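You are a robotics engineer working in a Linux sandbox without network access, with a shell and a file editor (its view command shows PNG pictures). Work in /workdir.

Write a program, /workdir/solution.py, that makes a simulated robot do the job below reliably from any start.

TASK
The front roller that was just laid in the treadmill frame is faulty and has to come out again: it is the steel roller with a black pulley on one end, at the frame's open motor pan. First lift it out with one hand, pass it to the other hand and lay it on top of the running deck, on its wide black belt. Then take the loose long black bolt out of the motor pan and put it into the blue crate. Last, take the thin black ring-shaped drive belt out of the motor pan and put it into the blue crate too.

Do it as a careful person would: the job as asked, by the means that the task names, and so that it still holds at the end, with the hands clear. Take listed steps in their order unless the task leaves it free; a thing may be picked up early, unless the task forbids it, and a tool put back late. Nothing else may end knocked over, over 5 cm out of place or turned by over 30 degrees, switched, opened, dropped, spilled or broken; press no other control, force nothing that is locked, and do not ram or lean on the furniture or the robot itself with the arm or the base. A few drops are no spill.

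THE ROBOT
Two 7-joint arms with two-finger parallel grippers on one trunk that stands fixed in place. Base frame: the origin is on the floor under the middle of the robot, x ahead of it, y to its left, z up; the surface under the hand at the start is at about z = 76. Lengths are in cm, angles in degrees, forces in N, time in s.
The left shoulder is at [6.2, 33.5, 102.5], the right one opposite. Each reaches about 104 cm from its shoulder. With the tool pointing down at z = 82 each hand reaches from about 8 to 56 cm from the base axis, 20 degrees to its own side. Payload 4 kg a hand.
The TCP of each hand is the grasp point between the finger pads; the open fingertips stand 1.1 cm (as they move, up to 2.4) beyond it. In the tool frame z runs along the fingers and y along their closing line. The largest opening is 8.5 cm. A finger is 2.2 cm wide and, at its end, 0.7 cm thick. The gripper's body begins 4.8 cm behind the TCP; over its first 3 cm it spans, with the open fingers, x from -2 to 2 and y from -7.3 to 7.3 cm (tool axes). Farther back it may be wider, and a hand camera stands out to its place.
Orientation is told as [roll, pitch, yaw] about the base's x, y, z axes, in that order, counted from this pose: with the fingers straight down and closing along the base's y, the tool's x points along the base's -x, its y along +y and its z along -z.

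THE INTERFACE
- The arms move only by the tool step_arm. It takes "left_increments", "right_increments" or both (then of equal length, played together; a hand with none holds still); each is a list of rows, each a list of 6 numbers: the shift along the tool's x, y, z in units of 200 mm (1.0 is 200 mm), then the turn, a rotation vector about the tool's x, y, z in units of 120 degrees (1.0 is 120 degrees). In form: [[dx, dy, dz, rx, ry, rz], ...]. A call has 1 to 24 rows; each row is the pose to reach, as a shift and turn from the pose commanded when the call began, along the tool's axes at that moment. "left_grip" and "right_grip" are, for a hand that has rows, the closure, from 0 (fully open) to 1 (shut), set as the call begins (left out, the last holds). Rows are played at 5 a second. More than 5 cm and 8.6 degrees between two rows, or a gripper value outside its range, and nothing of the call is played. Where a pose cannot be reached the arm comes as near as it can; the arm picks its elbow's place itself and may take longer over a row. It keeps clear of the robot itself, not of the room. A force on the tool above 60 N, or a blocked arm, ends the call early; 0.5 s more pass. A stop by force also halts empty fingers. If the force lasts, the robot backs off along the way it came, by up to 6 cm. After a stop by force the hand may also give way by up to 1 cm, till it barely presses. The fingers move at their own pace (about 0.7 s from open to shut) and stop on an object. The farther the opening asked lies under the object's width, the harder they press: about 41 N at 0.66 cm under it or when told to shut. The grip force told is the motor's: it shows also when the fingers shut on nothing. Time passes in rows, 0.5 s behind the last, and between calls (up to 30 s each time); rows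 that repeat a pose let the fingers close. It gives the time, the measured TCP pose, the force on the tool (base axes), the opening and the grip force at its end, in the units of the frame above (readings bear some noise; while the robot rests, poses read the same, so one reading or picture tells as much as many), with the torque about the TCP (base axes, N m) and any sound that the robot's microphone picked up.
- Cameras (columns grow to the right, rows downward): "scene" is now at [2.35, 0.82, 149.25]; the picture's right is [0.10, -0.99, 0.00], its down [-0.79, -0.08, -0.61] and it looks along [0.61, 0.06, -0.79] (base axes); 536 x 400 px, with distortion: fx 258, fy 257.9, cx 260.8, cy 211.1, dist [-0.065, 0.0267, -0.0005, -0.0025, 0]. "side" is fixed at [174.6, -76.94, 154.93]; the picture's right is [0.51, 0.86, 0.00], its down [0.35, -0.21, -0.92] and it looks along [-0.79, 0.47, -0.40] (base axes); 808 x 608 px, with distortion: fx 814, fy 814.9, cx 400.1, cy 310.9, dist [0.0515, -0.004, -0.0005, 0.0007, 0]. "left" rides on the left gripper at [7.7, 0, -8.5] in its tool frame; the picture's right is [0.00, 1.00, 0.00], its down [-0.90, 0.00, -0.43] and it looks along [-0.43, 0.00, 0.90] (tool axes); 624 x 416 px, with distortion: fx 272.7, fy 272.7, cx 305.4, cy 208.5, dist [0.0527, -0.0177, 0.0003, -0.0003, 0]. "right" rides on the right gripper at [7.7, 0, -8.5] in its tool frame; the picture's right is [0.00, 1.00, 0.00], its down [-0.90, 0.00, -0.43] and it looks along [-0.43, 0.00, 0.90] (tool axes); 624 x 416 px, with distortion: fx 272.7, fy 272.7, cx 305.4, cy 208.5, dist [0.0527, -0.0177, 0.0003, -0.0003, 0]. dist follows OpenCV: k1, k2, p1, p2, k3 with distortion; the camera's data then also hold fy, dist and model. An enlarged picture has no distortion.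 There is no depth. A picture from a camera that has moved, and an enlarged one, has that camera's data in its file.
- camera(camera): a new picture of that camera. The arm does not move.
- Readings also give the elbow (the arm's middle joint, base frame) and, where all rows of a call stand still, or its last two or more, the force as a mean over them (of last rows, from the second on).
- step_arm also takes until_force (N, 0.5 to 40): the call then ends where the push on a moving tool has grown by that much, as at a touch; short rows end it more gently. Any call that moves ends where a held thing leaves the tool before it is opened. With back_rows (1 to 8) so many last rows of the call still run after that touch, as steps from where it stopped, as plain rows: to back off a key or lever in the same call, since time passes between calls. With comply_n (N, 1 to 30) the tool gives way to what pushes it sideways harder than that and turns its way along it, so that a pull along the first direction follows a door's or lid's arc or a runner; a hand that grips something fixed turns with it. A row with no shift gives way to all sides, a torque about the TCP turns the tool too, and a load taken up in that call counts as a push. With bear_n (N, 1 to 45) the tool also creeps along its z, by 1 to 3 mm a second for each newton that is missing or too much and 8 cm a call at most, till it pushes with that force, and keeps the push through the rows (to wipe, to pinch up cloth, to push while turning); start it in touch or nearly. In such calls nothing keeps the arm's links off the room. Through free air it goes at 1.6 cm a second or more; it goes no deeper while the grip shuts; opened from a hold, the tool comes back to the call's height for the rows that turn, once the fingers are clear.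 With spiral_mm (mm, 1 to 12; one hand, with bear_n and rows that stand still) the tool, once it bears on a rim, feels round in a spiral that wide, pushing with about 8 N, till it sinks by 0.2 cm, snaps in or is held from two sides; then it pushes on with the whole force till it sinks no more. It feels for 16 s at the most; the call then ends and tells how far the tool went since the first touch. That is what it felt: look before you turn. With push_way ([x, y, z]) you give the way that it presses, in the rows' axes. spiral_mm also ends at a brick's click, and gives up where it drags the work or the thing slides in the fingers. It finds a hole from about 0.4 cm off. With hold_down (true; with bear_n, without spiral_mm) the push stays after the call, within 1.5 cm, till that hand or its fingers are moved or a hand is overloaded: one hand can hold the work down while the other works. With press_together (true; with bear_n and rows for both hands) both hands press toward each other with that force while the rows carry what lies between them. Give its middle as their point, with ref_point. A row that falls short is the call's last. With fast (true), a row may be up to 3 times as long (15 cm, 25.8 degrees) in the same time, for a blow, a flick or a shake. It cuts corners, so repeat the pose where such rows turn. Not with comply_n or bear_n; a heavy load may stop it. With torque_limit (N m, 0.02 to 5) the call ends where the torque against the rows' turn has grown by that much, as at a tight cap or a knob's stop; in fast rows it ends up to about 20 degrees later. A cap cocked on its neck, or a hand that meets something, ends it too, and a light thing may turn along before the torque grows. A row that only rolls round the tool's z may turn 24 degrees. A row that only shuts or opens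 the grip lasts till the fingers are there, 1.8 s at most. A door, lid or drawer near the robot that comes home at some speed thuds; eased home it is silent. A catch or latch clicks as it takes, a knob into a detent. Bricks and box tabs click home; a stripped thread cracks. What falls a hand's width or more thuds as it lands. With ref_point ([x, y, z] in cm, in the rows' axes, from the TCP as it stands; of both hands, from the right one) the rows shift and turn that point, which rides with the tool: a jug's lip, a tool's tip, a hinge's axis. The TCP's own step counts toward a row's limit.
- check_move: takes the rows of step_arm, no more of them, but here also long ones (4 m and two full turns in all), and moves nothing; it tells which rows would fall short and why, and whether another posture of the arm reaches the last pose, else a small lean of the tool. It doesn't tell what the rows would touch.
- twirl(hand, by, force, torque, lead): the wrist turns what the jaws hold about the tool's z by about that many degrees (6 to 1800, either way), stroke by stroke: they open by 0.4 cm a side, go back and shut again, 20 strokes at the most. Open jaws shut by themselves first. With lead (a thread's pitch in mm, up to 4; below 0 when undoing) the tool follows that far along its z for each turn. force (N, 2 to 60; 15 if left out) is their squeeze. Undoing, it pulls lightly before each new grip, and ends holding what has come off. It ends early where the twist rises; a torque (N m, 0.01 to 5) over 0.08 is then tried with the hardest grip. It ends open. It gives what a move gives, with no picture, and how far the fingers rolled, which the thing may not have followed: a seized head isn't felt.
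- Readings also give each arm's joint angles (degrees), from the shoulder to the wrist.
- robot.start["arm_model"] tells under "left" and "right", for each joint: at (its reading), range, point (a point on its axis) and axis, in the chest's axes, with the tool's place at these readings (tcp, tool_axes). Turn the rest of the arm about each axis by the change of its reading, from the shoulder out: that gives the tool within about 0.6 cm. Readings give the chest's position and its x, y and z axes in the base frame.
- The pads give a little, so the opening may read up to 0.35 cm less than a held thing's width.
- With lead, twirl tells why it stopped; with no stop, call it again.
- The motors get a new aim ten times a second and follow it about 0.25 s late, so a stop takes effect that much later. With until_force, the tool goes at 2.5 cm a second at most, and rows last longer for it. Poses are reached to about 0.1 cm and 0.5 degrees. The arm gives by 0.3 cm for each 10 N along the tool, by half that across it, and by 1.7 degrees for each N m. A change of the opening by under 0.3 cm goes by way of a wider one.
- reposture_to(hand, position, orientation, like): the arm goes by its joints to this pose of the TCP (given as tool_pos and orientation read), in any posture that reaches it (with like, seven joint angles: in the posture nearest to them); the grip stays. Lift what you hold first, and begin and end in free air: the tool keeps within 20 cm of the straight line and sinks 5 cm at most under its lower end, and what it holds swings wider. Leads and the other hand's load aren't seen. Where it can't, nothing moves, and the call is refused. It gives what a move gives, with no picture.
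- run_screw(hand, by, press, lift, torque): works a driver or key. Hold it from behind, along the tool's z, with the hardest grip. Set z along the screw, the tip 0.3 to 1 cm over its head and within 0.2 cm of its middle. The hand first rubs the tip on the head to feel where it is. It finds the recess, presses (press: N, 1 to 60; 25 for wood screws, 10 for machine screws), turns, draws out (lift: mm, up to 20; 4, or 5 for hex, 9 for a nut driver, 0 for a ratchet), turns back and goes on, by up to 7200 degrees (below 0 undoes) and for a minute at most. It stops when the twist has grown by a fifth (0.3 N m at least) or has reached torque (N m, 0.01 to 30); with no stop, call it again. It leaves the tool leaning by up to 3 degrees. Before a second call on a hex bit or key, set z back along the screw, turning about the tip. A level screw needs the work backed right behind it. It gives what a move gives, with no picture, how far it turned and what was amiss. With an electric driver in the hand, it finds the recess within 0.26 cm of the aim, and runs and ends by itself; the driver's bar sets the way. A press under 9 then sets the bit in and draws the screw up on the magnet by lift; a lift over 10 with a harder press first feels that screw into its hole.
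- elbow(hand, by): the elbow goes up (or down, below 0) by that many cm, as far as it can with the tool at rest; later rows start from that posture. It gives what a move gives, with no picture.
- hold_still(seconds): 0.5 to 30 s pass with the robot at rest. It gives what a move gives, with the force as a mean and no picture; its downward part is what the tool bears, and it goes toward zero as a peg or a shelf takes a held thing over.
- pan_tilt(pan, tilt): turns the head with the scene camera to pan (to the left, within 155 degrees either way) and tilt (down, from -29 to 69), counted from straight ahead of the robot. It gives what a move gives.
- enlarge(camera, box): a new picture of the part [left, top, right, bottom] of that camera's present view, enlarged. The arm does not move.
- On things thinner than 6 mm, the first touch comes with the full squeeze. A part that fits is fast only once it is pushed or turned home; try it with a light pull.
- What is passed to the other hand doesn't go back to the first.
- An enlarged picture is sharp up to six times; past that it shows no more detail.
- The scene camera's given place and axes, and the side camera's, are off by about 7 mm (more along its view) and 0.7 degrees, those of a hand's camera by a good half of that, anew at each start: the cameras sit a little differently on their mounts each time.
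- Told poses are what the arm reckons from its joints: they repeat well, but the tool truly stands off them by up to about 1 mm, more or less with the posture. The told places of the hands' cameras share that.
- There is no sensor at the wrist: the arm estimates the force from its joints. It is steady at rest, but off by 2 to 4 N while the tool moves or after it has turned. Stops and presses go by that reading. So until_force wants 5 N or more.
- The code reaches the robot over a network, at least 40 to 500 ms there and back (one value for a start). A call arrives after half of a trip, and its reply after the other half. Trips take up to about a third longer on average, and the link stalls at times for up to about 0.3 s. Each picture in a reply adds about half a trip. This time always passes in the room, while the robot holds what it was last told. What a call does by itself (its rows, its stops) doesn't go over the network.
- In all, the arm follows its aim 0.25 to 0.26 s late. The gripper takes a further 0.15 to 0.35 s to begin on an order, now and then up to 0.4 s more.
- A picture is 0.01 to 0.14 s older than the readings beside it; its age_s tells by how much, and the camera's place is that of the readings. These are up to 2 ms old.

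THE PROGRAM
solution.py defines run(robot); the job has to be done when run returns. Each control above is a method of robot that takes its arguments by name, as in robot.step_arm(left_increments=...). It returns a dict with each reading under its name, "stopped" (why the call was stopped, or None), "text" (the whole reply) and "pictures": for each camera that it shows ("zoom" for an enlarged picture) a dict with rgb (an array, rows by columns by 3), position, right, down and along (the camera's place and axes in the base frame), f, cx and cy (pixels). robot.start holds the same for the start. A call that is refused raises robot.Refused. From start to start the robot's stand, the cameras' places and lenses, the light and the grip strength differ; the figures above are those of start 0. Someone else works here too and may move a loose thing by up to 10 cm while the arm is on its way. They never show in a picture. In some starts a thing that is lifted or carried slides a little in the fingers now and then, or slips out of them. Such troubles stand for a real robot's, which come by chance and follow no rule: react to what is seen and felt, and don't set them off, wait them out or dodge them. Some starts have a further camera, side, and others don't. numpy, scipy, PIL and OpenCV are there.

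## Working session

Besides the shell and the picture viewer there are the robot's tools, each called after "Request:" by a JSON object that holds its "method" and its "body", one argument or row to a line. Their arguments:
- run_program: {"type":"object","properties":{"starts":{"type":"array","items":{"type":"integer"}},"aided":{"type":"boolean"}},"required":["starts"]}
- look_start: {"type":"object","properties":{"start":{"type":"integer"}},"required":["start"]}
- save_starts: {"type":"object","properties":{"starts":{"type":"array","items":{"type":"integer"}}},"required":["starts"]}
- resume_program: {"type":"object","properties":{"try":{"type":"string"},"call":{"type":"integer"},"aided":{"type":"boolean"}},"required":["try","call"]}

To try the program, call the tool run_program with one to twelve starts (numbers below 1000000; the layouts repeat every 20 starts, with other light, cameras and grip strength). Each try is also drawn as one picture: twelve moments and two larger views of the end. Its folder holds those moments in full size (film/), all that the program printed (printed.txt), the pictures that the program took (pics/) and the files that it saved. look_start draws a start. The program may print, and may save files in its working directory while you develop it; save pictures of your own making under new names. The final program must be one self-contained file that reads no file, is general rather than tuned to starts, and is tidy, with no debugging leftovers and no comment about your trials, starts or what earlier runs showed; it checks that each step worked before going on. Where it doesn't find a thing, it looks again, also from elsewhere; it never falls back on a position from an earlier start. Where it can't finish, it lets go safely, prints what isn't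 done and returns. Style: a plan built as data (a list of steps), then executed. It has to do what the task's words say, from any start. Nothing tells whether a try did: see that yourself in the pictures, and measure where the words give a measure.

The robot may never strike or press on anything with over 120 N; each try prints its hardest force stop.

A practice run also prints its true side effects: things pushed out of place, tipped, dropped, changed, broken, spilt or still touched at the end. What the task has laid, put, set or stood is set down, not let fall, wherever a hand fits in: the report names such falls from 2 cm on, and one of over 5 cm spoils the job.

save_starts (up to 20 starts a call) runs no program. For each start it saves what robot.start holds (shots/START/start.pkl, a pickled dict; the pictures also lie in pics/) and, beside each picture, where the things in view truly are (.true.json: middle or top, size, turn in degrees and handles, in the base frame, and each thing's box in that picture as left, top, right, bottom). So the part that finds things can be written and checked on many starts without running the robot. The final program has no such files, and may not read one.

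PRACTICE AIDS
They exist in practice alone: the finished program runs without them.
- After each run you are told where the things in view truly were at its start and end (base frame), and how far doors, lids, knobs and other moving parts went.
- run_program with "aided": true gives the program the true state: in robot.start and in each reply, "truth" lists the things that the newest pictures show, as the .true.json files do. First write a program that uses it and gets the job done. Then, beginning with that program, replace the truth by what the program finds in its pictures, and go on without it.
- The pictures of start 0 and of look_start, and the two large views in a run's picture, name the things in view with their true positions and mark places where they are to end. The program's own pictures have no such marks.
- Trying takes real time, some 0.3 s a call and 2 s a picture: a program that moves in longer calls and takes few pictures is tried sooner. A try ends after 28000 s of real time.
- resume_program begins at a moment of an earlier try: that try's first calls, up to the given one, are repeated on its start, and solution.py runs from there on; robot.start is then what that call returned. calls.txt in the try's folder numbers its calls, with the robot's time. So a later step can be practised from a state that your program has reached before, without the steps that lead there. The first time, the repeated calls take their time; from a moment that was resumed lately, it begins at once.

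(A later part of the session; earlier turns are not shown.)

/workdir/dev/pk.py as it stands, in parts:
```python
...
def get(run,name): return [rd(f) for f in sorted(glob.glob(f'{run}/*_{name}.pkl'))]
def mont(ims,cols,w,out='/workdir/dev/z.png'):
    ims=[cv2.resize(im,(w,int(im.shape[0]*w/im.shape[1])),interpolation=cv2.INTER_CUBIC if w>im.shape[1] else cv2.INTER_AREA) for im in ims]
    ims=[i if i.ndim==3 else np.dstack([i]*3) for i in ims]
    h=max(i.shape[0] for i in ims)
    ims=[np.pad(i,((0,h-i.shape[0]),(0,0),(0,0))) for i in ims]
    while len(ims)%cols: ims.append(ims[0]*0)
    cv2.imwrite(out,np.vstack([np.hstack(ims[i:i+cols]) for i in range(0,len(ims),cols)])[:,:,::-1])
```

View /workdir/dev/z.png

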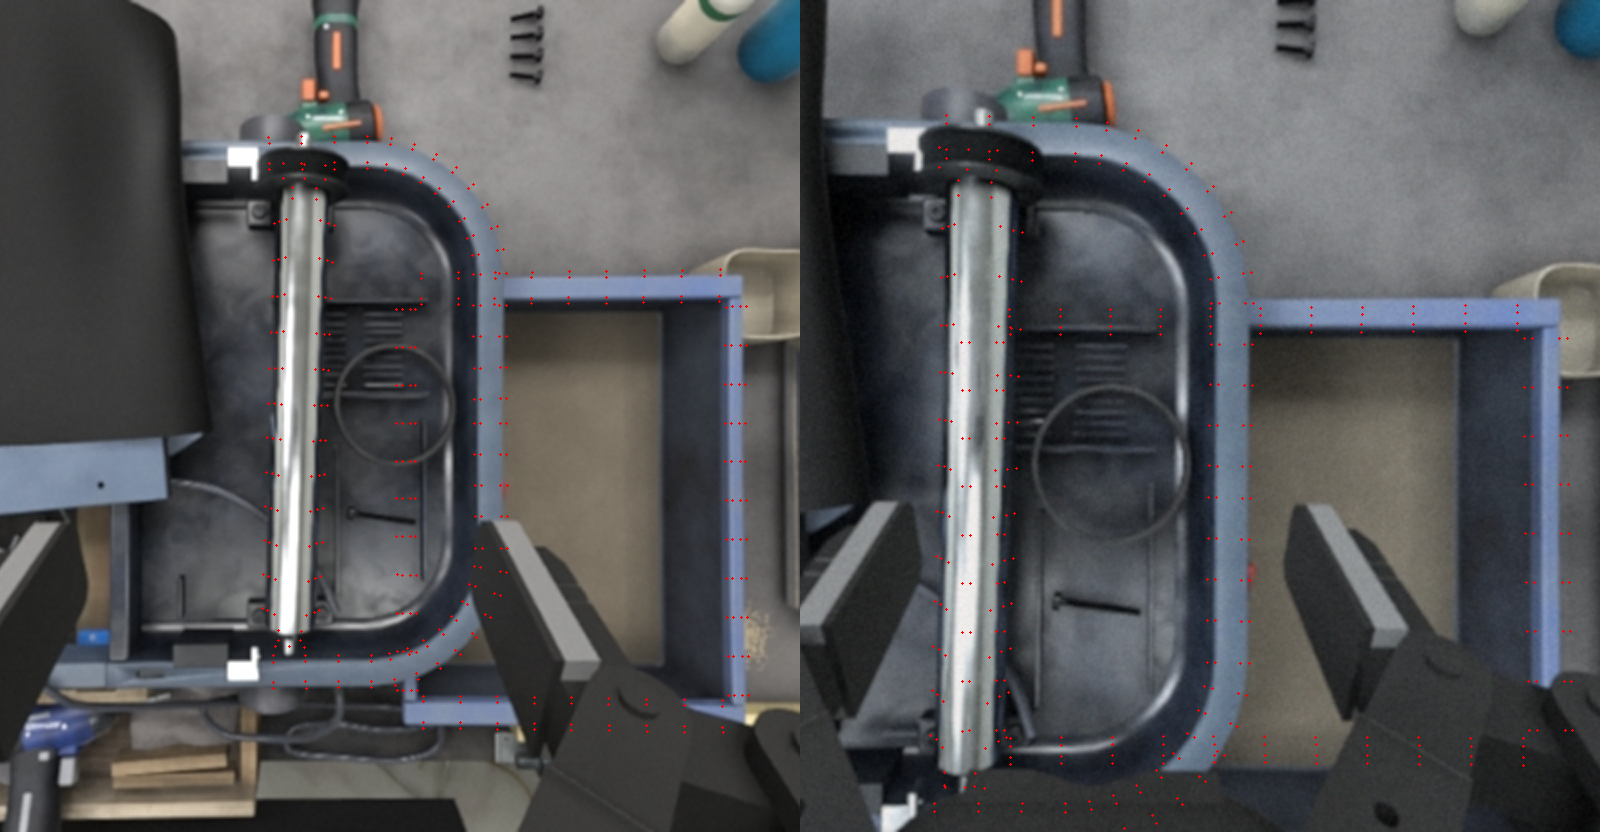

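```bash
cd /workdir; ls; ls dev; cat dev/part1.py
```

```text
dev
pics
runs
shots
solution.py
start0
aided1.py
aided2.py
aided3.py
common.py
f.sh
kin.py
lib0.py
lib1.py
m_right.png
m_scene.png
mont.py
part1.py
pk.py
t0.py
t1.py
t2.py
tv.py
v0.py
z.png
"""Take the front roller, the loose bolt and the drive belt out of a treadmill's motor pan.

The right hand lifts the roller out and passes it to the left hand, which lays it on the running
belt. The right hand then sets the bolt and the drive belt down in the blue crate. Things are found
by fitting their outlines to pictures from the hand cameras. Units are cm, degrees and N.
"""

from typing import Callable, NamedTuple

import cv2
import numpy as np
from scipy import ndimage
from scipy.spatial.transform import Rotation

# ---------------------------------------------------------------------------------- geometry

X, Y, UP = np.eye(3)
FINGERS_DOWN = np.diag([-1.0, 1.0, -1.0])


class Pose(NamedTuple):
    """A place, and three axes as the columns of a matrix."""

    at: np.ndarray
    axes: np.ndarray

    def point(self, local):
        return self.at + np.asarray(local, float) @ self.axes.T

    def local(self, points):
        return (points - self.at) @ self.axes

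    def shifted(self, shift):
        return Pose(self.at + shift, self.axes)

    def then(self, other):
        return Pose(self.point(other.at), self.axes @ other.axes)

    def inverse(self):
        return Pose(-self.at @ self.axes, self.axes.T)

    @property
    def heading(self):
        return np.degrees(np.arctan2(self.axes[1, 0], self.axes[0, 0]))


def turn(axis, degrees=1.0):
    return Rotation.from_rotvec(np.asarray(axis, float) * degrees, degrees=True).as_matrix()


def grid(xs, ys, zs=(0,)):
    """All points with these coordinates, in an array of len(xs) by len(ys) * len(zs) by 3."""
    return np.stack(np.meshgrid(xs, ys, zs, indexing="ij"), -1).reshape(len(xs), -1, 3).astype(float)


def across(path, tangents, offsets):
    """For each point of a level path, points at these distances to its left."""
    left = np.cross(UP, tangents)
    left /= np.linalg.norm(left, axis=-1, keepdims=True)
    return path[:, None] + left[..., None, :] * np.array(offsets)[:, None]


def across_line(start, end, count, offsets):
    start, end = np.r_[start, 0.0], np.r_[end, 0.0]
    return across(np.linspace(start, end, count), end - start, offsets)


def across_arc(centre, radii, degrees, offsets):
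    cos, sin = np.cos(np.radians(degrees)), np.sin(np.radians(degrees))
    path = np.r_[centre, 0.0] + np.outer(radii[0] * cos, X) + np.outer(radii[1] * sin, Y)
    return across(path, np.outer(-sin, X) + np.outer(cos, Y), offsets)


# ---------------------------------------------------------------------------------- pictures

CAMERA = Pose(np.array([7.7, 0.0, -8.5]),
              np.array([[0, 1, 0], [-0.9026, 0, -0.4305], [-0.4305, 0, 0.9026]]).T)
OPEN = 8.5


class View:
    """A hand camera's picture as log brightness and blueness, with the fingers blanked out."""

    def __init__(self, picture, mount_error=(0, 0, 0), gap=None):
        axes = np.array([picture[name] for name in ("right", "down", "along")], float).T
        self.camera = Pose(np.array(picture["position"], float) + axes @ mount_error, axes)
        self.focal = np.array([picture["f"], picture.get("fy", picture["f"])])
        self.middle = np.array([picture["cx"], picture["cy"]])
        self.distortion = picture.get("dist", np.zeros(5))
        rgb = cv2.GaussianBlur(picture["rgb"].astype(np.float32), (0, 0), 0.4 + picture["f"] / 800) + 6
        self.light = np.log(rgb.mean(2))
        self.blue = 2 * np.log(rgb[..., 2]) - np.log(rgb[..., 0])
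        if gap is not None:
            self.blank_fingers(gap, mount_error)

    def blank_fingers(self, gap, mount_error):
        hidden = np.zeros(self.light.shape, np.uint8)
        tip = 1.3 if gap > OPEN - 0.5 else 2.5
        finger = grid([-1.3, 1.4], [gap / 2 - 0.1, gap / 2 + 1.6], [-4, tip])
        links = grid([-2, 2], [gap / 2 + 0.3, 8], [-7, -3.3])
        palm = grid([-2, 2.4], [0, 5], [-7, -4.7])
        for box in (finger, links, palm):
            for side in (-1, 1):
                corners = self.pixels(CAMERA.local(box.reshape(-1, 3) * [1, side, 1]) - mount_error)
                cv2.fillConvexPoly(hidden, cv2.convexHull(corners.astype(np.int32)), 1)
        self.light[hidden > 0] = self.blue[hidden > 0] = np.nan

    def pixels(self, rays):
        """Where points given in the camera's axes show in the picture."""
        k1, k2, p1, p2, k3 = self.distortion
        xy = rays[..., :2] / np.maximum(rays[..., 2:], 0.5)
        r2 = np.minimum((xy ** 2).sum(-1, keepdims=True), 2.5)
        xy = xy * (1 + r2 * (k1 + r2 * (k2 + r2 * k3)) + 2 * xy @ [[p2], [p1]]) + r2 * [p2, p1]
        return (xy * self.focal + self.middle).astype(np.float32)

    def sample(self, points, channel="light"):
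        """The picture's values at points of the room; NaN where they are out of sight."""
        pixels = self.pixels(self.camera.local(points)).reshape(len(points), -1, 2)
        values = cv2.remap(getattr(self, channel), pixels, None, cv2.INTER_LINEAR, borderValue=np.nan)
        return values.reshape(points.shape[:-1])


def maximise(score, spread, rounds=16, count=400):
    """Cross-entropy search around zero; gives the best parameters and their score."""
    random = np.random.default_rng(0)
    mean, cover = np.zeros(len(spread)), np.diag(np.square(spread))
    best = mean
    for _ in range(rounds):
        tries = np.vstack([best, random.multivariate_normal(mean, cover, count)])
        scores = score(tries)
        elite = tries[np.argsort(-scores)[:count // 12]]
        best, mean, cover = elite[0], elite.mean(0), 0.3 * cover + 0.7 * np.cov(elite.T)
    return best, scores.max()


def camera_mount_error(picture):
    """How far a hand camera is off its told place, from the pale edges of its open fingers."""
    view = View(picture)
    inner, outer, heel = 4.37, 4.88, -2.65
    lengthwise, crosswise = np.linspace(heel + 0.2, 0.2, 8), np.linspace(inner + 0.1, outer - 0.1, 4)
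    error = np.zeros(3)
    for margin, spread in ((0.22, 0.6), (0.05, 0.12)):
        faces = []
        for inset in (margin, -margin):
            edges = np.hstack([grid([1.1], [inner + inset, outer - inset], lengthwise),
                               grid([1.1], crosswise, [heel + 1.5 * inset])])
            faces.append(CAMERA.local(np.hstack([edges, edges * [1, -1, 1]])) - error)

        def score(tries):
            pale, dark = (view.sample(view.camera.point(face - tries[:, None])) for face in faces)
            return brighter(pale.T, dark.T, 1.0)

        error = error + maximise(score, [spread] * 3, count=1000)[0]
    return error


# ---------------------------------------------------------------------------------- shapes

class Shape(NamedTuple):
    """Probe points in a thing's own axes, and how to score what a picture shows at them."""

    probes: tuple
    judge: Callable
    cell: float
    channel: str = "light"


def brighter(light, dark, scale=0.3):
    """From -1 to 1: how consistently, along the first axis, one lot of samples beats the other."""
    return np.nan_to_num(np.tanh((light - dark) / scale), copy=False).mean(0)


def differing(one, other, scale=0.3):
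    return brighter(np.abs(one - other), 0, scale)


def judge_rim(cuts):
    outside, outer_edge, inner_edge, inside = cuts.swapaxes(0, 1)
    even_top = 1 - 0.5 * differing(outer_edge, inner_edge, 0.6)
    return even_top * (0.65 * brighter(inner_edge, inside, 0.5) + 0.35 * brighter(outer_edge, outside, 0.5))


def judge_tube(cuts):
    beside_a, flank_a, shine_a, shine_b, flank_b, beside_b = cuts.swapaxes(0, 1)
    shine = brighter(np.minimum(shine_a - flank_a, shine_b - flank_b), 0, 0.8)
    outline = brighter(beside_a, flank_a) + brighter(beside_b, flank_b)
    return 0.8 * shine + 0.1 * outline


def judge_roller(cuts, ends, pulley, stub):
    return (0.55 * judge_tube(cuts) + 0.2 * brighter(ends[:, 0], ends[:, 1], 0.8)
            + 0.15 * brighter(ends[0, 0], pulley.max(1), 1.0) + 0.1 * brighter(stub[:, 0], stub[:, 1], 0.8))


def judge_bolt(shank, ends):
    sides = np.minimum(shank[:, 0], shank[:, 3]) + (shank[:, 0] + shank[:, 3]) / 2
    core = np.maximum(shank[:, 1], shank[:, 2])
    darkness = np.maximum(ends[:, 0], core.mean(0))
    return 0.55 * brighter(sides / 2, core, 0.5) + 0.45 * brighter(ends[:, 1], darkness, 0.5)


def judge_ring_roughly(cuts, next_cuts):
    radial = np.abs(np.diff(cuts, axis=1)).mean(1)
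    tangential = np.abs(cuts - next_cuts).mean(1)
    return np.nan_to_num((radial - tangential) / (radial + tangential + 0.06)).mean(0)


def judge_ring(cuts):
    outside, outer_edge, inner_edge, inside = cuts.swapaxes(0, 1)
    edges = differing(outside, outer_edge) + differing(inside, inner_edge)
    uneven = differing(outer_edge, inner_edge) + differing(outer_edge, np.roll(inner_edge, 1, 0))
    return (edges - uneven) / 2


# The frame's origin is on top of its rim, in the middle of the pan; y runs toward the deck.
FRAME_HALF_WIDTH, FRAME_FRONT, FRAME_CORNER, FRAME_RIM = 22.2, -14.0, 11.0, 2.1
PAN_DEPTH = 3.5
# The crate's origin is in the middle of its opening; x runs along its length.
CRATE_HALF, CRATE_RIMS, CRATE_DEPTH = np.array([20.0, 15.0]), np.array([2.3, 1.2]), 9.3
# The roller's x runs toward its pulley, the bolt's toward its head; the ring's origin is on its top.
TUBE_RADIUS, PULLEY_RADIUS = 2.15, 3.6
RING_RADII, RING_HEIGHT = (5.27, 5.02), 0.9


def rim_cuts(width, margin):
    return [-margin, margin, width - margin, width + margin]


def frame_shape(margin):
    cuts = rim_cuts(FRAME_RIM, margin)
    bend = FRAME_HALF_WIDTH - FRAME_CORNER, FRAME_FRONT + FRAME_CORNER
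    half = np.vstack([across_line((1, FRAME_FRONT), (bend[0], FRAME_FRONT), 5, cuts),
                      across_arc(bend, [FRAME_CORNER] * 2, np.linspace(-80, -10, 8), cuts),
                      across_line((FRAME_HALF_WIDTH, bend[1]), (FRAME_HALF_WIDTH, 5), 4, cuts)])
    return Shape((np.vstack([half, half * [-1, 1, 1]]),), judge_rim, margin, "blue")


def crate_shape(margin):
    x, y = CRATE_HALF
    half = np.vstack([across_line((x, 2 - y), (x, y - 2), 9, rim_cuts(CRATE_RIMS[0], margin)),
                      across_line((x - 3, y), (3 - x, y), 11, rim_cuts(CRATE_RIMS[1], margin))])
    return Shape((np.vstack([half, -half]),), judge_rim, margin, "blue")


def tube_cuts(places, margin):
    """The steel mirrors the bright room along its top and the dark bench along its flanks."""
    half = np.array([[0, TUBE_RADIUS + margin, 0], [0, 1.7 + margin, 0.4], [0, 1.5 - margin, 1.1]])
    return np.outer(places, X)[:, None] + np.vstack([half, half[::-1] * [1, -1, 1]])


def roller_shape(margin):
    ends = np.vstack([grid([end - step, end + step], [-0.9, 0.9], [1.9]).swapaxes(0, 1)
                      for end, step in ((15.7, 2 * margin), (-18.3, -2 * margin))])
    pulley = grid([16.2, 17.2], [-1.5, 0, 1.5], [3.4])
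    stub = np.array([[[-19.9, 0, 0.5], [-19.9, side, 0.5]] for side in (-1.2, 1.2)])
    return Shape((tube_cuts(np.linspace(-17, 14, 12), margin), ends, pulley, stub), judge_roller, margin)


def bolt_shape(margin):
    shank = grid(np.linspace(-2.6, 1.8, 9), [-0.33 - margin, margin - 0.28, 0.28 - margin, 0.33 + margin])
    head = [[(2.7, 0.6 - margin), (2.7, 0.68 + margin)], [(2.4 + margin, 0.48), (2.3 - 2 * margin, 0.55)],
            [(3 - margin, 0.25), (3.1 + margin, 0.25)], [(margin - 2.9, 0.08), (-3.05 - margin, 0.08)]]
    ends = np.pad(head, [(0, 0), (0, 0), (0, 1)])
    return Shape((shank, np.vstack([ends, ends * [1, -1, 1]])), judge_bolt, margin)


def ring_shape(margin):
    cuts = np.array(rim_cuts(0.36, margin)) - 0.18
    return Shape((across_arc((0, 0), RING_RADII, np.arange(0, 360, 6), cuts),), judge_ring, margin)


ROUGH_RING = Shape(tuple(across_arc((0, 0), [np.mean(RING_RADII)] * 2, np.arange(0, 360, 10) + ahead,
                                    np.linspace(-0.6, 0.6, 5)) for ahead in (0, 3.5)), judge_ring_roughly, 0.25)


def scan(shape, views, centre, reach, heights, headings, keep=1, allowed=None):
    """Try a shape lying level all over an area; gives its best places that are well apart."""
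    fine = shape.cell / 2
    border = int(max(np.linalg.norm(probes, axis=-1).max() for probes in shape.probes) / fine) + 2
    rows, columns = (2 * int(half / fine) for half in reach)
    plane = grid(*((np.arange(size + 2 * border) - size / 2 - border) * fine for size in (rows, columns)))
    plane[..., :2] += centre[:2]
    places = plane[border:border + rows:2, border:border + columns:2]
    best = np.full(places.shape[:2], -np.inf)
    choice = np.zeros(best.shape + (2,))
    for height in heights:
        maps = [view.sample(plane + height * UP, shape.channel) for view in views]
        windows = [np.lib.stride_tricks.sliding_window_view(m, (rows, columns))[:, :, ::2, ::2] for m in maps]
        for heading in headings:
            cells = [np.rint(probes @ turn(UP, heading).T / fine).astype(int) + border for probes in shape.probes]
            score = sum(ndimage.maximum_filter(shape.judge(*(window[c[..., 0], c[..., 1]] for c in cells)), 2)
                        for window in windows)
            choice[score > best] = height, heading
            best = np.maximum(best, score)
    if allowed is not None:
        best[~allowed(places)] = -np.inf
    found = []
    while len(found) < keep and np.isfinite(best.max()):
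        peak = np.unravel_index(best.argmax(), best.shape)
        found.append(Pose(places[peak] + choice[peak][0] * UP, turn(UP, choice[peak][1])))
        best[np.linalg.norm(places - places[peak], axis=-1) < 2.5] = -np.inf
    return found


def refine(shape, views, pose, shifts, turns):
    """Shift and turn a pose about its own axes till the shape fits best; gives it and its score."""

    def score(tries):
        axes = pose.axes @ turn(tries[:, 3:])
        at = pose.point(tries[:, :3])
        points = [np.einsum("nij,abj->abni", axes, probes, optimize=True) + at for probes in shape.probes]
        return np.mean([shape.judge(*(view.sample(p, shape.channel) for p in points)) for view in views], 0)

    change, fit = maximise(score, np.r_[shifts, turns])
    return pose.then(Pose(change[:3], turn(change[3:]))), fit


def best_of(fits):
    return max(fits, key=lambda fit: fit[1])
```

```bash
cd /workdir/dev; cat lib1.py; cat tv.py; cat t2.py; cat pk.py; cat f.sh; cat aided3.py; nproc; free -g
```

```text
import numpy as np, cv2, pickle
from scipy.spatial.transform import Rotation as Rot
DOWN = np.diag([-1.0, 1.0, -1.0]); UP=np.array([0,0,1.])
def ori(r=0,p=0,y=0): return Rot.from_euler('xyz',[r,p,y],degrees=True).as_matrix() @ DOWN
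def turn(axis,deg): return Rot.from_rotvec(np.radians(deg)*np.asarray(axis,float)).as_matrix()
def split(R):
    ax=np.cross(-UP,R[:,2]); s=np.linalg.norm(ax)
    lean=ax/max(s,1e-9)*np.degrees(np.arctan2(s,-R[2,2]))
    F=turn(-lean,1)@R@DOWN
    return np.r_[lean[:2],np.degrees(np.arctan2(F[1,0],F[0,0]))%360]
def join(a): return turn([a[0],a[1],0],1)@turn(UP,a[2])@DOWN
def campose(c,yaw=180,pitch=25.5):
    R=ori(0,pitch,yaw); return np.array(c,float)-R@[7.7,0,-8.5],R
class Bot:
    def __init__(s, robot):
        s.r=robot; s.last=robot.start; s.T={}; s.n=0; s.upd(robot.start)
    def upd(s,r):
        for t in r.get('truth') or []: s.T[t['name']]=t
    def c(s,n): return np.array(s.T[n]['centre'])
    def pose(s,h): return np.array(s.last[h+'_tool_pos'],float), ori(*s.last[h+'_orientation'])
    def show(s,tag='',hs=('left','right')):
        L=s.last
        for h in hs:
            print(tag,L['t'],L['stopped'],h[0],L[h+'_tool_pos'],L[h+'_orientation'],'F',L[h+'_contact_force'],'T',L[h+'_wrist_torque'],'gap',L[h+'_finger_gap'],L[h+'_grasp_force'],'q',[int(v) for v in L[h+'_joint angles']])
        extra=[l for l in s.last['text'].split('\n') if not l.startswith(('left_','right_','t:','chest','head','left joints','right joints'))]
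        if extra: print('    TEXT',extra)
    def move(s,goals,step=3.0,grip={},tag='',**kw):
        n=1; ends={}
        for h,(p,R) in goals.items():
            p0,R0=s.pose(h); a0=split(R0); a1=split(R)
            near=180+s.last[h+'_joint angles'][6]*(1 if h=='right' else -1)
            a0[2]+=360*round((near-a0[2])/360)
            ends[h]=np.r_[p0,a0],np.r_[p,a1]
            n=max(n,int(np.ceil(np.linalg.norm(p-p0)/step)),int(np.ceil(np.linalg.norm(a1-a0)/(step*1.7))))
        u=np.linspace(0,1,n+1); u=u*u*(3-2*u)
        for a in range(0,n,24):
            args=dict(kw)
            for h,(e0,e1) in ends.items():
                P=[e0+(e1-e0)*k for k in u[a:a+25]]
                p0,R0=P[0][:3],join(P[0][3:])
                args[h+'_increments']=[[float(v) for v in np.r_[R0.T@(q[:3]-p0)/20,np.degrees(Rot.from_matrix(R0.T@join(q[3:])).as_rotvec())/120]] for q in P[1:]]
                if h in grip: args[h+'_grip']=grip[h]
            s.last=s.r.step_arm(**args)
            if s.last['stopped']: break
        s.show(tag,goals)
        return s.last
    def grip(s,h,gap,tag='grip'):
        return s.move({h:s.pose(h)},grip={h:1-gap/8.5},tag=tag)
    def repost(s,h,p,R):
        o=Rot.from_matrix(R@DOWN).as_euler('xyz',degrees=True)
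        s.last=s.r.reposture_to(hand=h,position=[float(v) for v in p],orientation=[float(v) for v in o],like=[0,15,0,75,0,65,0]); s.show('repost',[h])
    def snap(s,c,name,box=None):
        r=s.r.camera(camera=c) if box is None else s.r.enlarge(camera=c,box=box)
        pic=list(r['pictures'].values())[0]; s.upd(r); s.n+=1
        pic=dict(pic); pic['png']=cv2.imencode('.png',pic.pop('rgb'))[1]
        pickle.dump(dict(pic=pic,cam=c,truth=dict(s.T),last={k:v for k,v in s.last.items() if k not in('pictures','truth')}),open(f'{s.n:02d}_{name}.pkl','wb'))
        return pic
    def tell(s,*names):
        for n in names: t=s.T[n]; print('   TRUE',n,t['centre'],t['yaw'],t['tilt'],t['foot_top_z'])
from part1 import *
from pk import *
import time,functools
RUNS=[f'../runs/005_start{s}' for s in (1,2,3,4,6,10,13,18)]
@functools.cache
def mounts(r): return {c:camera_mount_error(get(r,n)[0]['pic']) for c,n in(('left','deck'),('right','survey'))}
def views(r,*names):
    ds=[d for n in names for d in get(r,n)]
    vs=[View(d['pic'],mounts(r)[d['cam']],d['last'][d['cam']+'_finger_gap']) for d in ds]
    for v,d in zip(vs,ds): v.rgb=d['pic']['rgb']
    return vs,ds[-1]['truth']
def draw(v,*items,k=1,gain=1):
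    im=cv2.resize(np.clip(v.rgb*float(gain),0,255).astype(np.uint8),None,fx=k,fy=k,interpolation=cv2.INTER_CUBIC)
    for sh,pose in items:
        for P in sh.probes:
            for p in v.pixels(v.camera.local(pose.point(P.reshape(-1,3)))): cv2.circle(im,tuple(int(a) for a in (p+.5)*k),1,(255,0,0),-1)
    return im
def eul(p): return Rotation.from_matrix(p.axes).as_euler('xyz',degrees=True).round(1)
np.set_printoptions(suppress=True,precision=2,linewidth=200)
from tv import *
ims=[]
for r in RUNS:
    t=time.time(); vs,T=views(r,'survey'); S=np.array(T['running deck']['centre'])-[68.3,35,91.2]
    p=scan(frame_shape(.8),vs,vs[0].camera.at,(22,30),range(84,100,3),range(-24,25,6))[0]
    p,s0=refine(frame_shape(.6),vs,p,[1,1,2],[0,0,3]); a=p.at-S
    vs,T=views(r,'survey','roller'); fr,s=refine(frame_shape(.25),vs,p,[.5,.5,1],[0,0,1])
    print(r[-7:],mounts(r)['right'],'frame',a,round(s0,2),fr.at-S,eul(fr),round(s,2),round(time.time()-t,1)); t=time.time()
    c=scan(crate_shape(.6),vs[:1],vs[0].camera.at,(25,40),fr.at[2]+np.array([-7,-4.5,-2]),range(-90,90,5),keep=3)
    fs=[refine(crate_shape(.25),vs,refine(crate_shape(.5),vs,p,[1,1,1.5],[0,0,3])[0],[.3,.3,.5],[0,0,1]) for p in c]; cr,s=best_of(fs)
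    print('   crate',cr.at-S,eul(cr),np.array([f[1] for f in fs]),round(time.time()-t,1)); t=time.time()
    c=scan(roller_shape(.6),vs[1:],fr.at,(10,16),fr.at[2]+np.array([0,3]),range(0,360,4),keep=3)
    fs=[refine(roller_shape(.2),vs,refine(roller_shape(.5),vs,p.then(Pose(np.array([-2.6*k,0,0]),turn(UP,180*k))),[1,.5,1.5],[0,4,2])[0],[.4,.3,.5],[0,2,1]) for p in c for k in(0,1)]; ro,s=best_of(fs)
    print('   roller',ro.at-T['front roller']['centre'],eul(ro),np.array([f[1] for f in fs]),round(time.time()-t,1))
    if len(ims)<2: ims.append(draw(vs[len(ims)],(frame_shape(.25),fr),(crate_shape(.25),cr),(roller_shape(.2),ro),k=2)[:,300:1100])
mont(ims,2,800)
import pickle,cv2,glob,sys,numpy as np
def rd(f):
    d=pickle.load(open(f,'rb')); d['pic']['rgb']=cv2.imdecode(d['pic'].pop('png'),1); return d
def get(run,name): return [rd(f) for f in sorted(glob.glob(f'{run}/*_{name}.pkl'))]
def mont(ims,cols,w,out='/workdir/dev/z.png'):
    ims=[cv2.resize(im,(w,int(im.shape[0]*w/im.shape[1])),interpolation=cv2.INTER_CUBIC if w>im.shape[1] else cv2.INTER_AREA) for im in ims]
    ims=[i if i.ndim==3 else np.dstack([i]*3) for i in ims]
    h=max(i.shape[0] for i in ims)
    ims=[np.pad(i,((0,h-i.shape[0]),(0,0),(0,0))) for i in ims]
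    while len(ims)%cols: ims.append(ims[0]*0)
    cv2.imwrite(out,np.vstack([np.hstack(ims[i:i+cols]) for i in range(0,len(ims),cols)])[:,:,::-1])
sed -e 's/ q \[.*//' -e 's/; the commanded pose now lies on the row.s line, as far along as the tool got//' -e 's/; the commanded pose is now the measured one//' -e 's/the force on the tool changed by as much as was asked/touch/' -e 's/None //' | grep -v "TEXT \[.stopped" | cut -c1-220
def run(robot):
    import sys; out=sys.stdout; sys.stdout=open('log.txt','w')
    try: go(robot)
    finally: sys.stdout.close(); sys.stdout=out
def go(robot):
    b=Bot(robot); A=np.array
    b.repost('left',*campose([62,30,137])); b.repost('right',*campose([62,-28,125]))
    ax=ori(0,4.5,178)[:,0]
    b.move({'left':(A([60,-6,102.]),turn([1,0,0],-65)@ori(0,0,180))})
    for al,off in [(45,-0.2),(45,-1.2),(45,-2.2),(48,-1.2),(45,-3.2),(45,0.8),(45,-4.5)]:
        b.snap('right','x'); c=b.c('front roller'); b.tell('front roller')
        R=ori(0,4.5+al,178); g=c+ax*off
        b.move({'right':(g+[0,0,6],R)},grip={'right':1-5.6/8.5})
        b.move({'right':(g-[0,0,.6],R)},step=.3,until_force=7); p=b.pose('right')[0]; print('RES touch',(p-g).round(2),b.last['stopped'] is not None,b.last['right_contact_force'])
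        b.grip('right',0); print('RES grip',(b.pose('right')[0]-g).round(2))
        b.move({'right':(p+[0,0,5],R)},step=.7)
        for i in range(2):
            b.snap('left' if i else 'right','held'); t=b.T['front roller']; print('RES',al,off,(b.c('front roller')-c).round(1),np.degrees(np.arcsin((np.diff(t['foot_top_z'])-7.2)/41.2)).round(1),t['tilt'],b.last['right_wrist_torque'],b.last['right_contact_force'])
            if i==0: b.last=robot.hold_still(seconds=10)
        b.move({'right':(p-(b.c('front roller')-c)*[1,1,0],R)},step=.7); b.grip('right',5.6); b.move({'right':(g+[0,0,6],R)})
2
               total        used        free      shared  buff/cache   available
Mem:               3           0           3           0           0           3
Swap:              0           0           0
```

View /workdir/start0/pics/000_side.png

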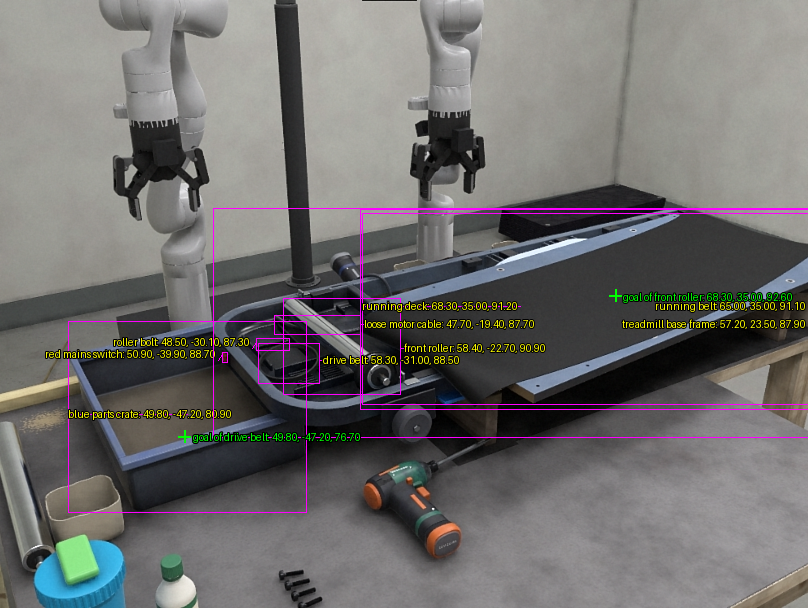

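```bash
cd /workdir/dev; cat aided2.py; ls ../runs/005_start1; python3 -c "
from pk import *
r='../runs/005_start1'
ims=[d['pic']['rgb'] for n in ('deck','survey','roller','crate','pan0') for d in get(r,n)]
mont(ims,3,520)
"
```

```text
def zoom(b,name,pt,size):
    p,R=b.pose('right'); c=p+R@[7.7,0,-8.5]; P=b.r.start['pictures']['right']
    d=R.T@(pt-c); z=d@[-0.43,0,0.903]; u=d[1]/z*P['f']+P['cx']; v=d@[-0.903,0,-0.43]/z*P['f']+P['cy']; h=size/2/z*P['f']
    b.snap('right',name,[int(max(0,u-1.5*h)),int(max(0,v-h)),int(min(624,u+1.5*h)),int(min(416,v+h))])
def run(robot):
    import sys; out=sys.stdout; sys.stdout=open('log.txt','w')
    try: go(robot)
    finally: sys.stdout.close(); sys.stdout=out
def go(robot):
    b=Bot(robot); A=np.array; rng=np.random.default_rng(int(robot.start['pictures']['right']['rgb'].sum()))
    b.repost('left',*campose([62,30,137])); b.repost('right',*campose([62,-28,135]))
    b.snap('left','deck'); b.snap('right','survey')
    c=b.c('front roller'); ax=ori(0,4.5,178)[:,0]; S=b.c('running deck')-[68.3,35,91.2]
    b.move({'right':campose(c+[3,-8,33]),'left':campose([72,28,130])}); b.snap('right','roller'); b.snap('left','deck')
    b.move({'right':campose(c+[3,8,33])}); b.snap('right','roller')
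    c=b.c('front roller')
    g=c+ax*4.5+[0,0,0.2]; R=ori(0,4.5,178)
    b.move({'right':(g+[0,0,8],R)}); b.snap('right','pre'); b.tell('front roller')
    b.move({'right':(g,R)},step=1,until_force=10,grip={'right':1-6.5/8.5})
    b.grip('right',0)
    b.move({'right':(g+[0,0,10],R)},step=1)
    H=A([67,3,101.]); X=A([1.,0,0])
    Rr=turn(X,50)@ori(0,0,180); Rl=turn(X,-50)@ori(0,0,180)
    L=H-X*4.5
    b.move({'right':(H,Rr),'left':(L-Rl[:,2]*12,Rl)},step=2)
    b.snap('right','held'); b.snap('left','hand'); b.tell('front roller','drive belt','roller bolt')
    b.move({'left':(L,Rl)},step=1,until_force=12)
    b.grip('left',0)
    b.grip('right',8.5)
    b.move({'right':(H-Rr[:,2]*12,Rr)},step=1.5)
    D=b.c('running deck')+[-3.3,0,0]; D[2]=101
    b.move({'left':((D+L)/2,ori(0,0,187)),'right':campose(S+[60,-24,120])},step=2)
    Rd=turn([0,1,0],-10)@ori(0,0,277 if rng.random()<.5 else 97)
    b.move({'left':(D,Rd)},step=2)
    b.snap('left','held'); b.tell('front roller')
    b.move({'left':(D-[0,0,9],Rd)},step=0.4,until_force=14)
    b.grip('left',6)
    b.move({'left':(D+[0,0,3],Rd)},step=1.5,grip={'left':0})
    b.move({'left':campose([64,30,130])}); b.snap('left','laid'); b.tell('front roller')
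    b.move({'right':campose(S+[53,-50,120])}); b.snap('right','crate')
    for it in range(2):
        for o in ([62,-19,120],[55,-25,120],[64,-31,120]):
            b.move({'right':campose(S+o)}); b.snap('right',f'pan{it}')
        b.tell('drive belt','roller bolt','blue parts crate')
        for n,sz in (('drive belt',15),('roller bolt',10)):
            for o in ([4,3,23],[-1,-4,23]):
                b.move({'right':campose(b.c(n)+o)}); zoom(b,n.split()[1]+str(it),b.c(n),sz)
        if it: break
        p=b.c('roller bolt'); R=ori(0,0,263)
        b.move({'right':(p+[0,0,9],R)}); b.snap('right','prebolt'); b.tell('roller bolt'); p=b.c('roller bolt')
        b.move({'right':(p+[0,0,6],R)},grip={'right':1-3/8.5})
        b.move({'right':(p+[0,0,1],R)},step=.25,until_force=7)
        b.move({'right':(b.pose('right')[0]+[0,0,0.35],R)})
        b.grip('right',0)
        b.move({'right':(p+[0,0,9],R)},step=1)
        q=S+[rng.uniform(43,66),rng.uniform(-32,-19),96]; R=ori(0,0,rng.uniform(90,270))
        b.move({'right':(q,R)}); b.snap('right','heldbolt'); b.move({'right':(q-[0,0,6],R)},step=.5,until_force=7); b.grip('right',3)
        b.move({'right':(q+[0,0,3],R)})
        p=b.c('drive belt')+[5.2,0,0]; R=turn([0,1,0],-8)@ori(0,0,270)
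        b.move({'right':(p+[0,0,9],R)},grip={'right':0}); b.snap('right','prebelt'); b.tell('drive belt'); p=b.c('drive belt')+[5.0,0,0]
        b.move({'right':(p+[0,0,6],R)},grip={'right':1-2.5/8.5})
        b.move({'right':(p+[0,0,2.1],R)},step=.25,until_force=7)
        b.grip('right',0)
        b.move({'right':(p+[0,0,9],R)},step=1); b.snap('right','heldbelt'); b.tell('drive belt')
        R=turn(UP,rng.uniform(-180,0))@R
        q=S+[rng.uniform(45,62),rng.uniform(-30,-21),97]+turn(UP,split(R)[2]-270)@[5,0,0]
        b.move({'right':(q,R)}); b.move({'right':(q-[0,0,6],R)},step=.5,until_force=7); b.grip('right',2.5)
        b.move({'right':(q+[0,0,4],R)},step=1); b.grip('right',8.5)
    b.snap('left','laid'); b.tell('front roller')
01_deck.pkl
02_survey.pkl
03_roller.pkl
04_deck.pkl
05_roller.pkl
06_pre.pkl
07_held.pkl
08_hand.pkl
09_held.pkl
10_laid.pkl
11_crate.pkl
12_pan0.pkl
13_pan0.pkl
14_pan0.pkl
15_belt0.pkl
16_belt0.pkl
17_bolt0.pkl
18_bolt0.pkl
19_prebolt.pkl
20_heldbolt.pkl
21_prebelt.pkl
22_heldbelt.pkl
23_pan1.pkl
24_pan1.pkl
25_pan1.pkl
26_belt1.pkl
27_belt1.pkl
28_bolt1.pkl
29_bolt1.pkl
30_laid.pkl
calls.txt
film
film.png
log.txt
pics
printed.txt
solution.py
```

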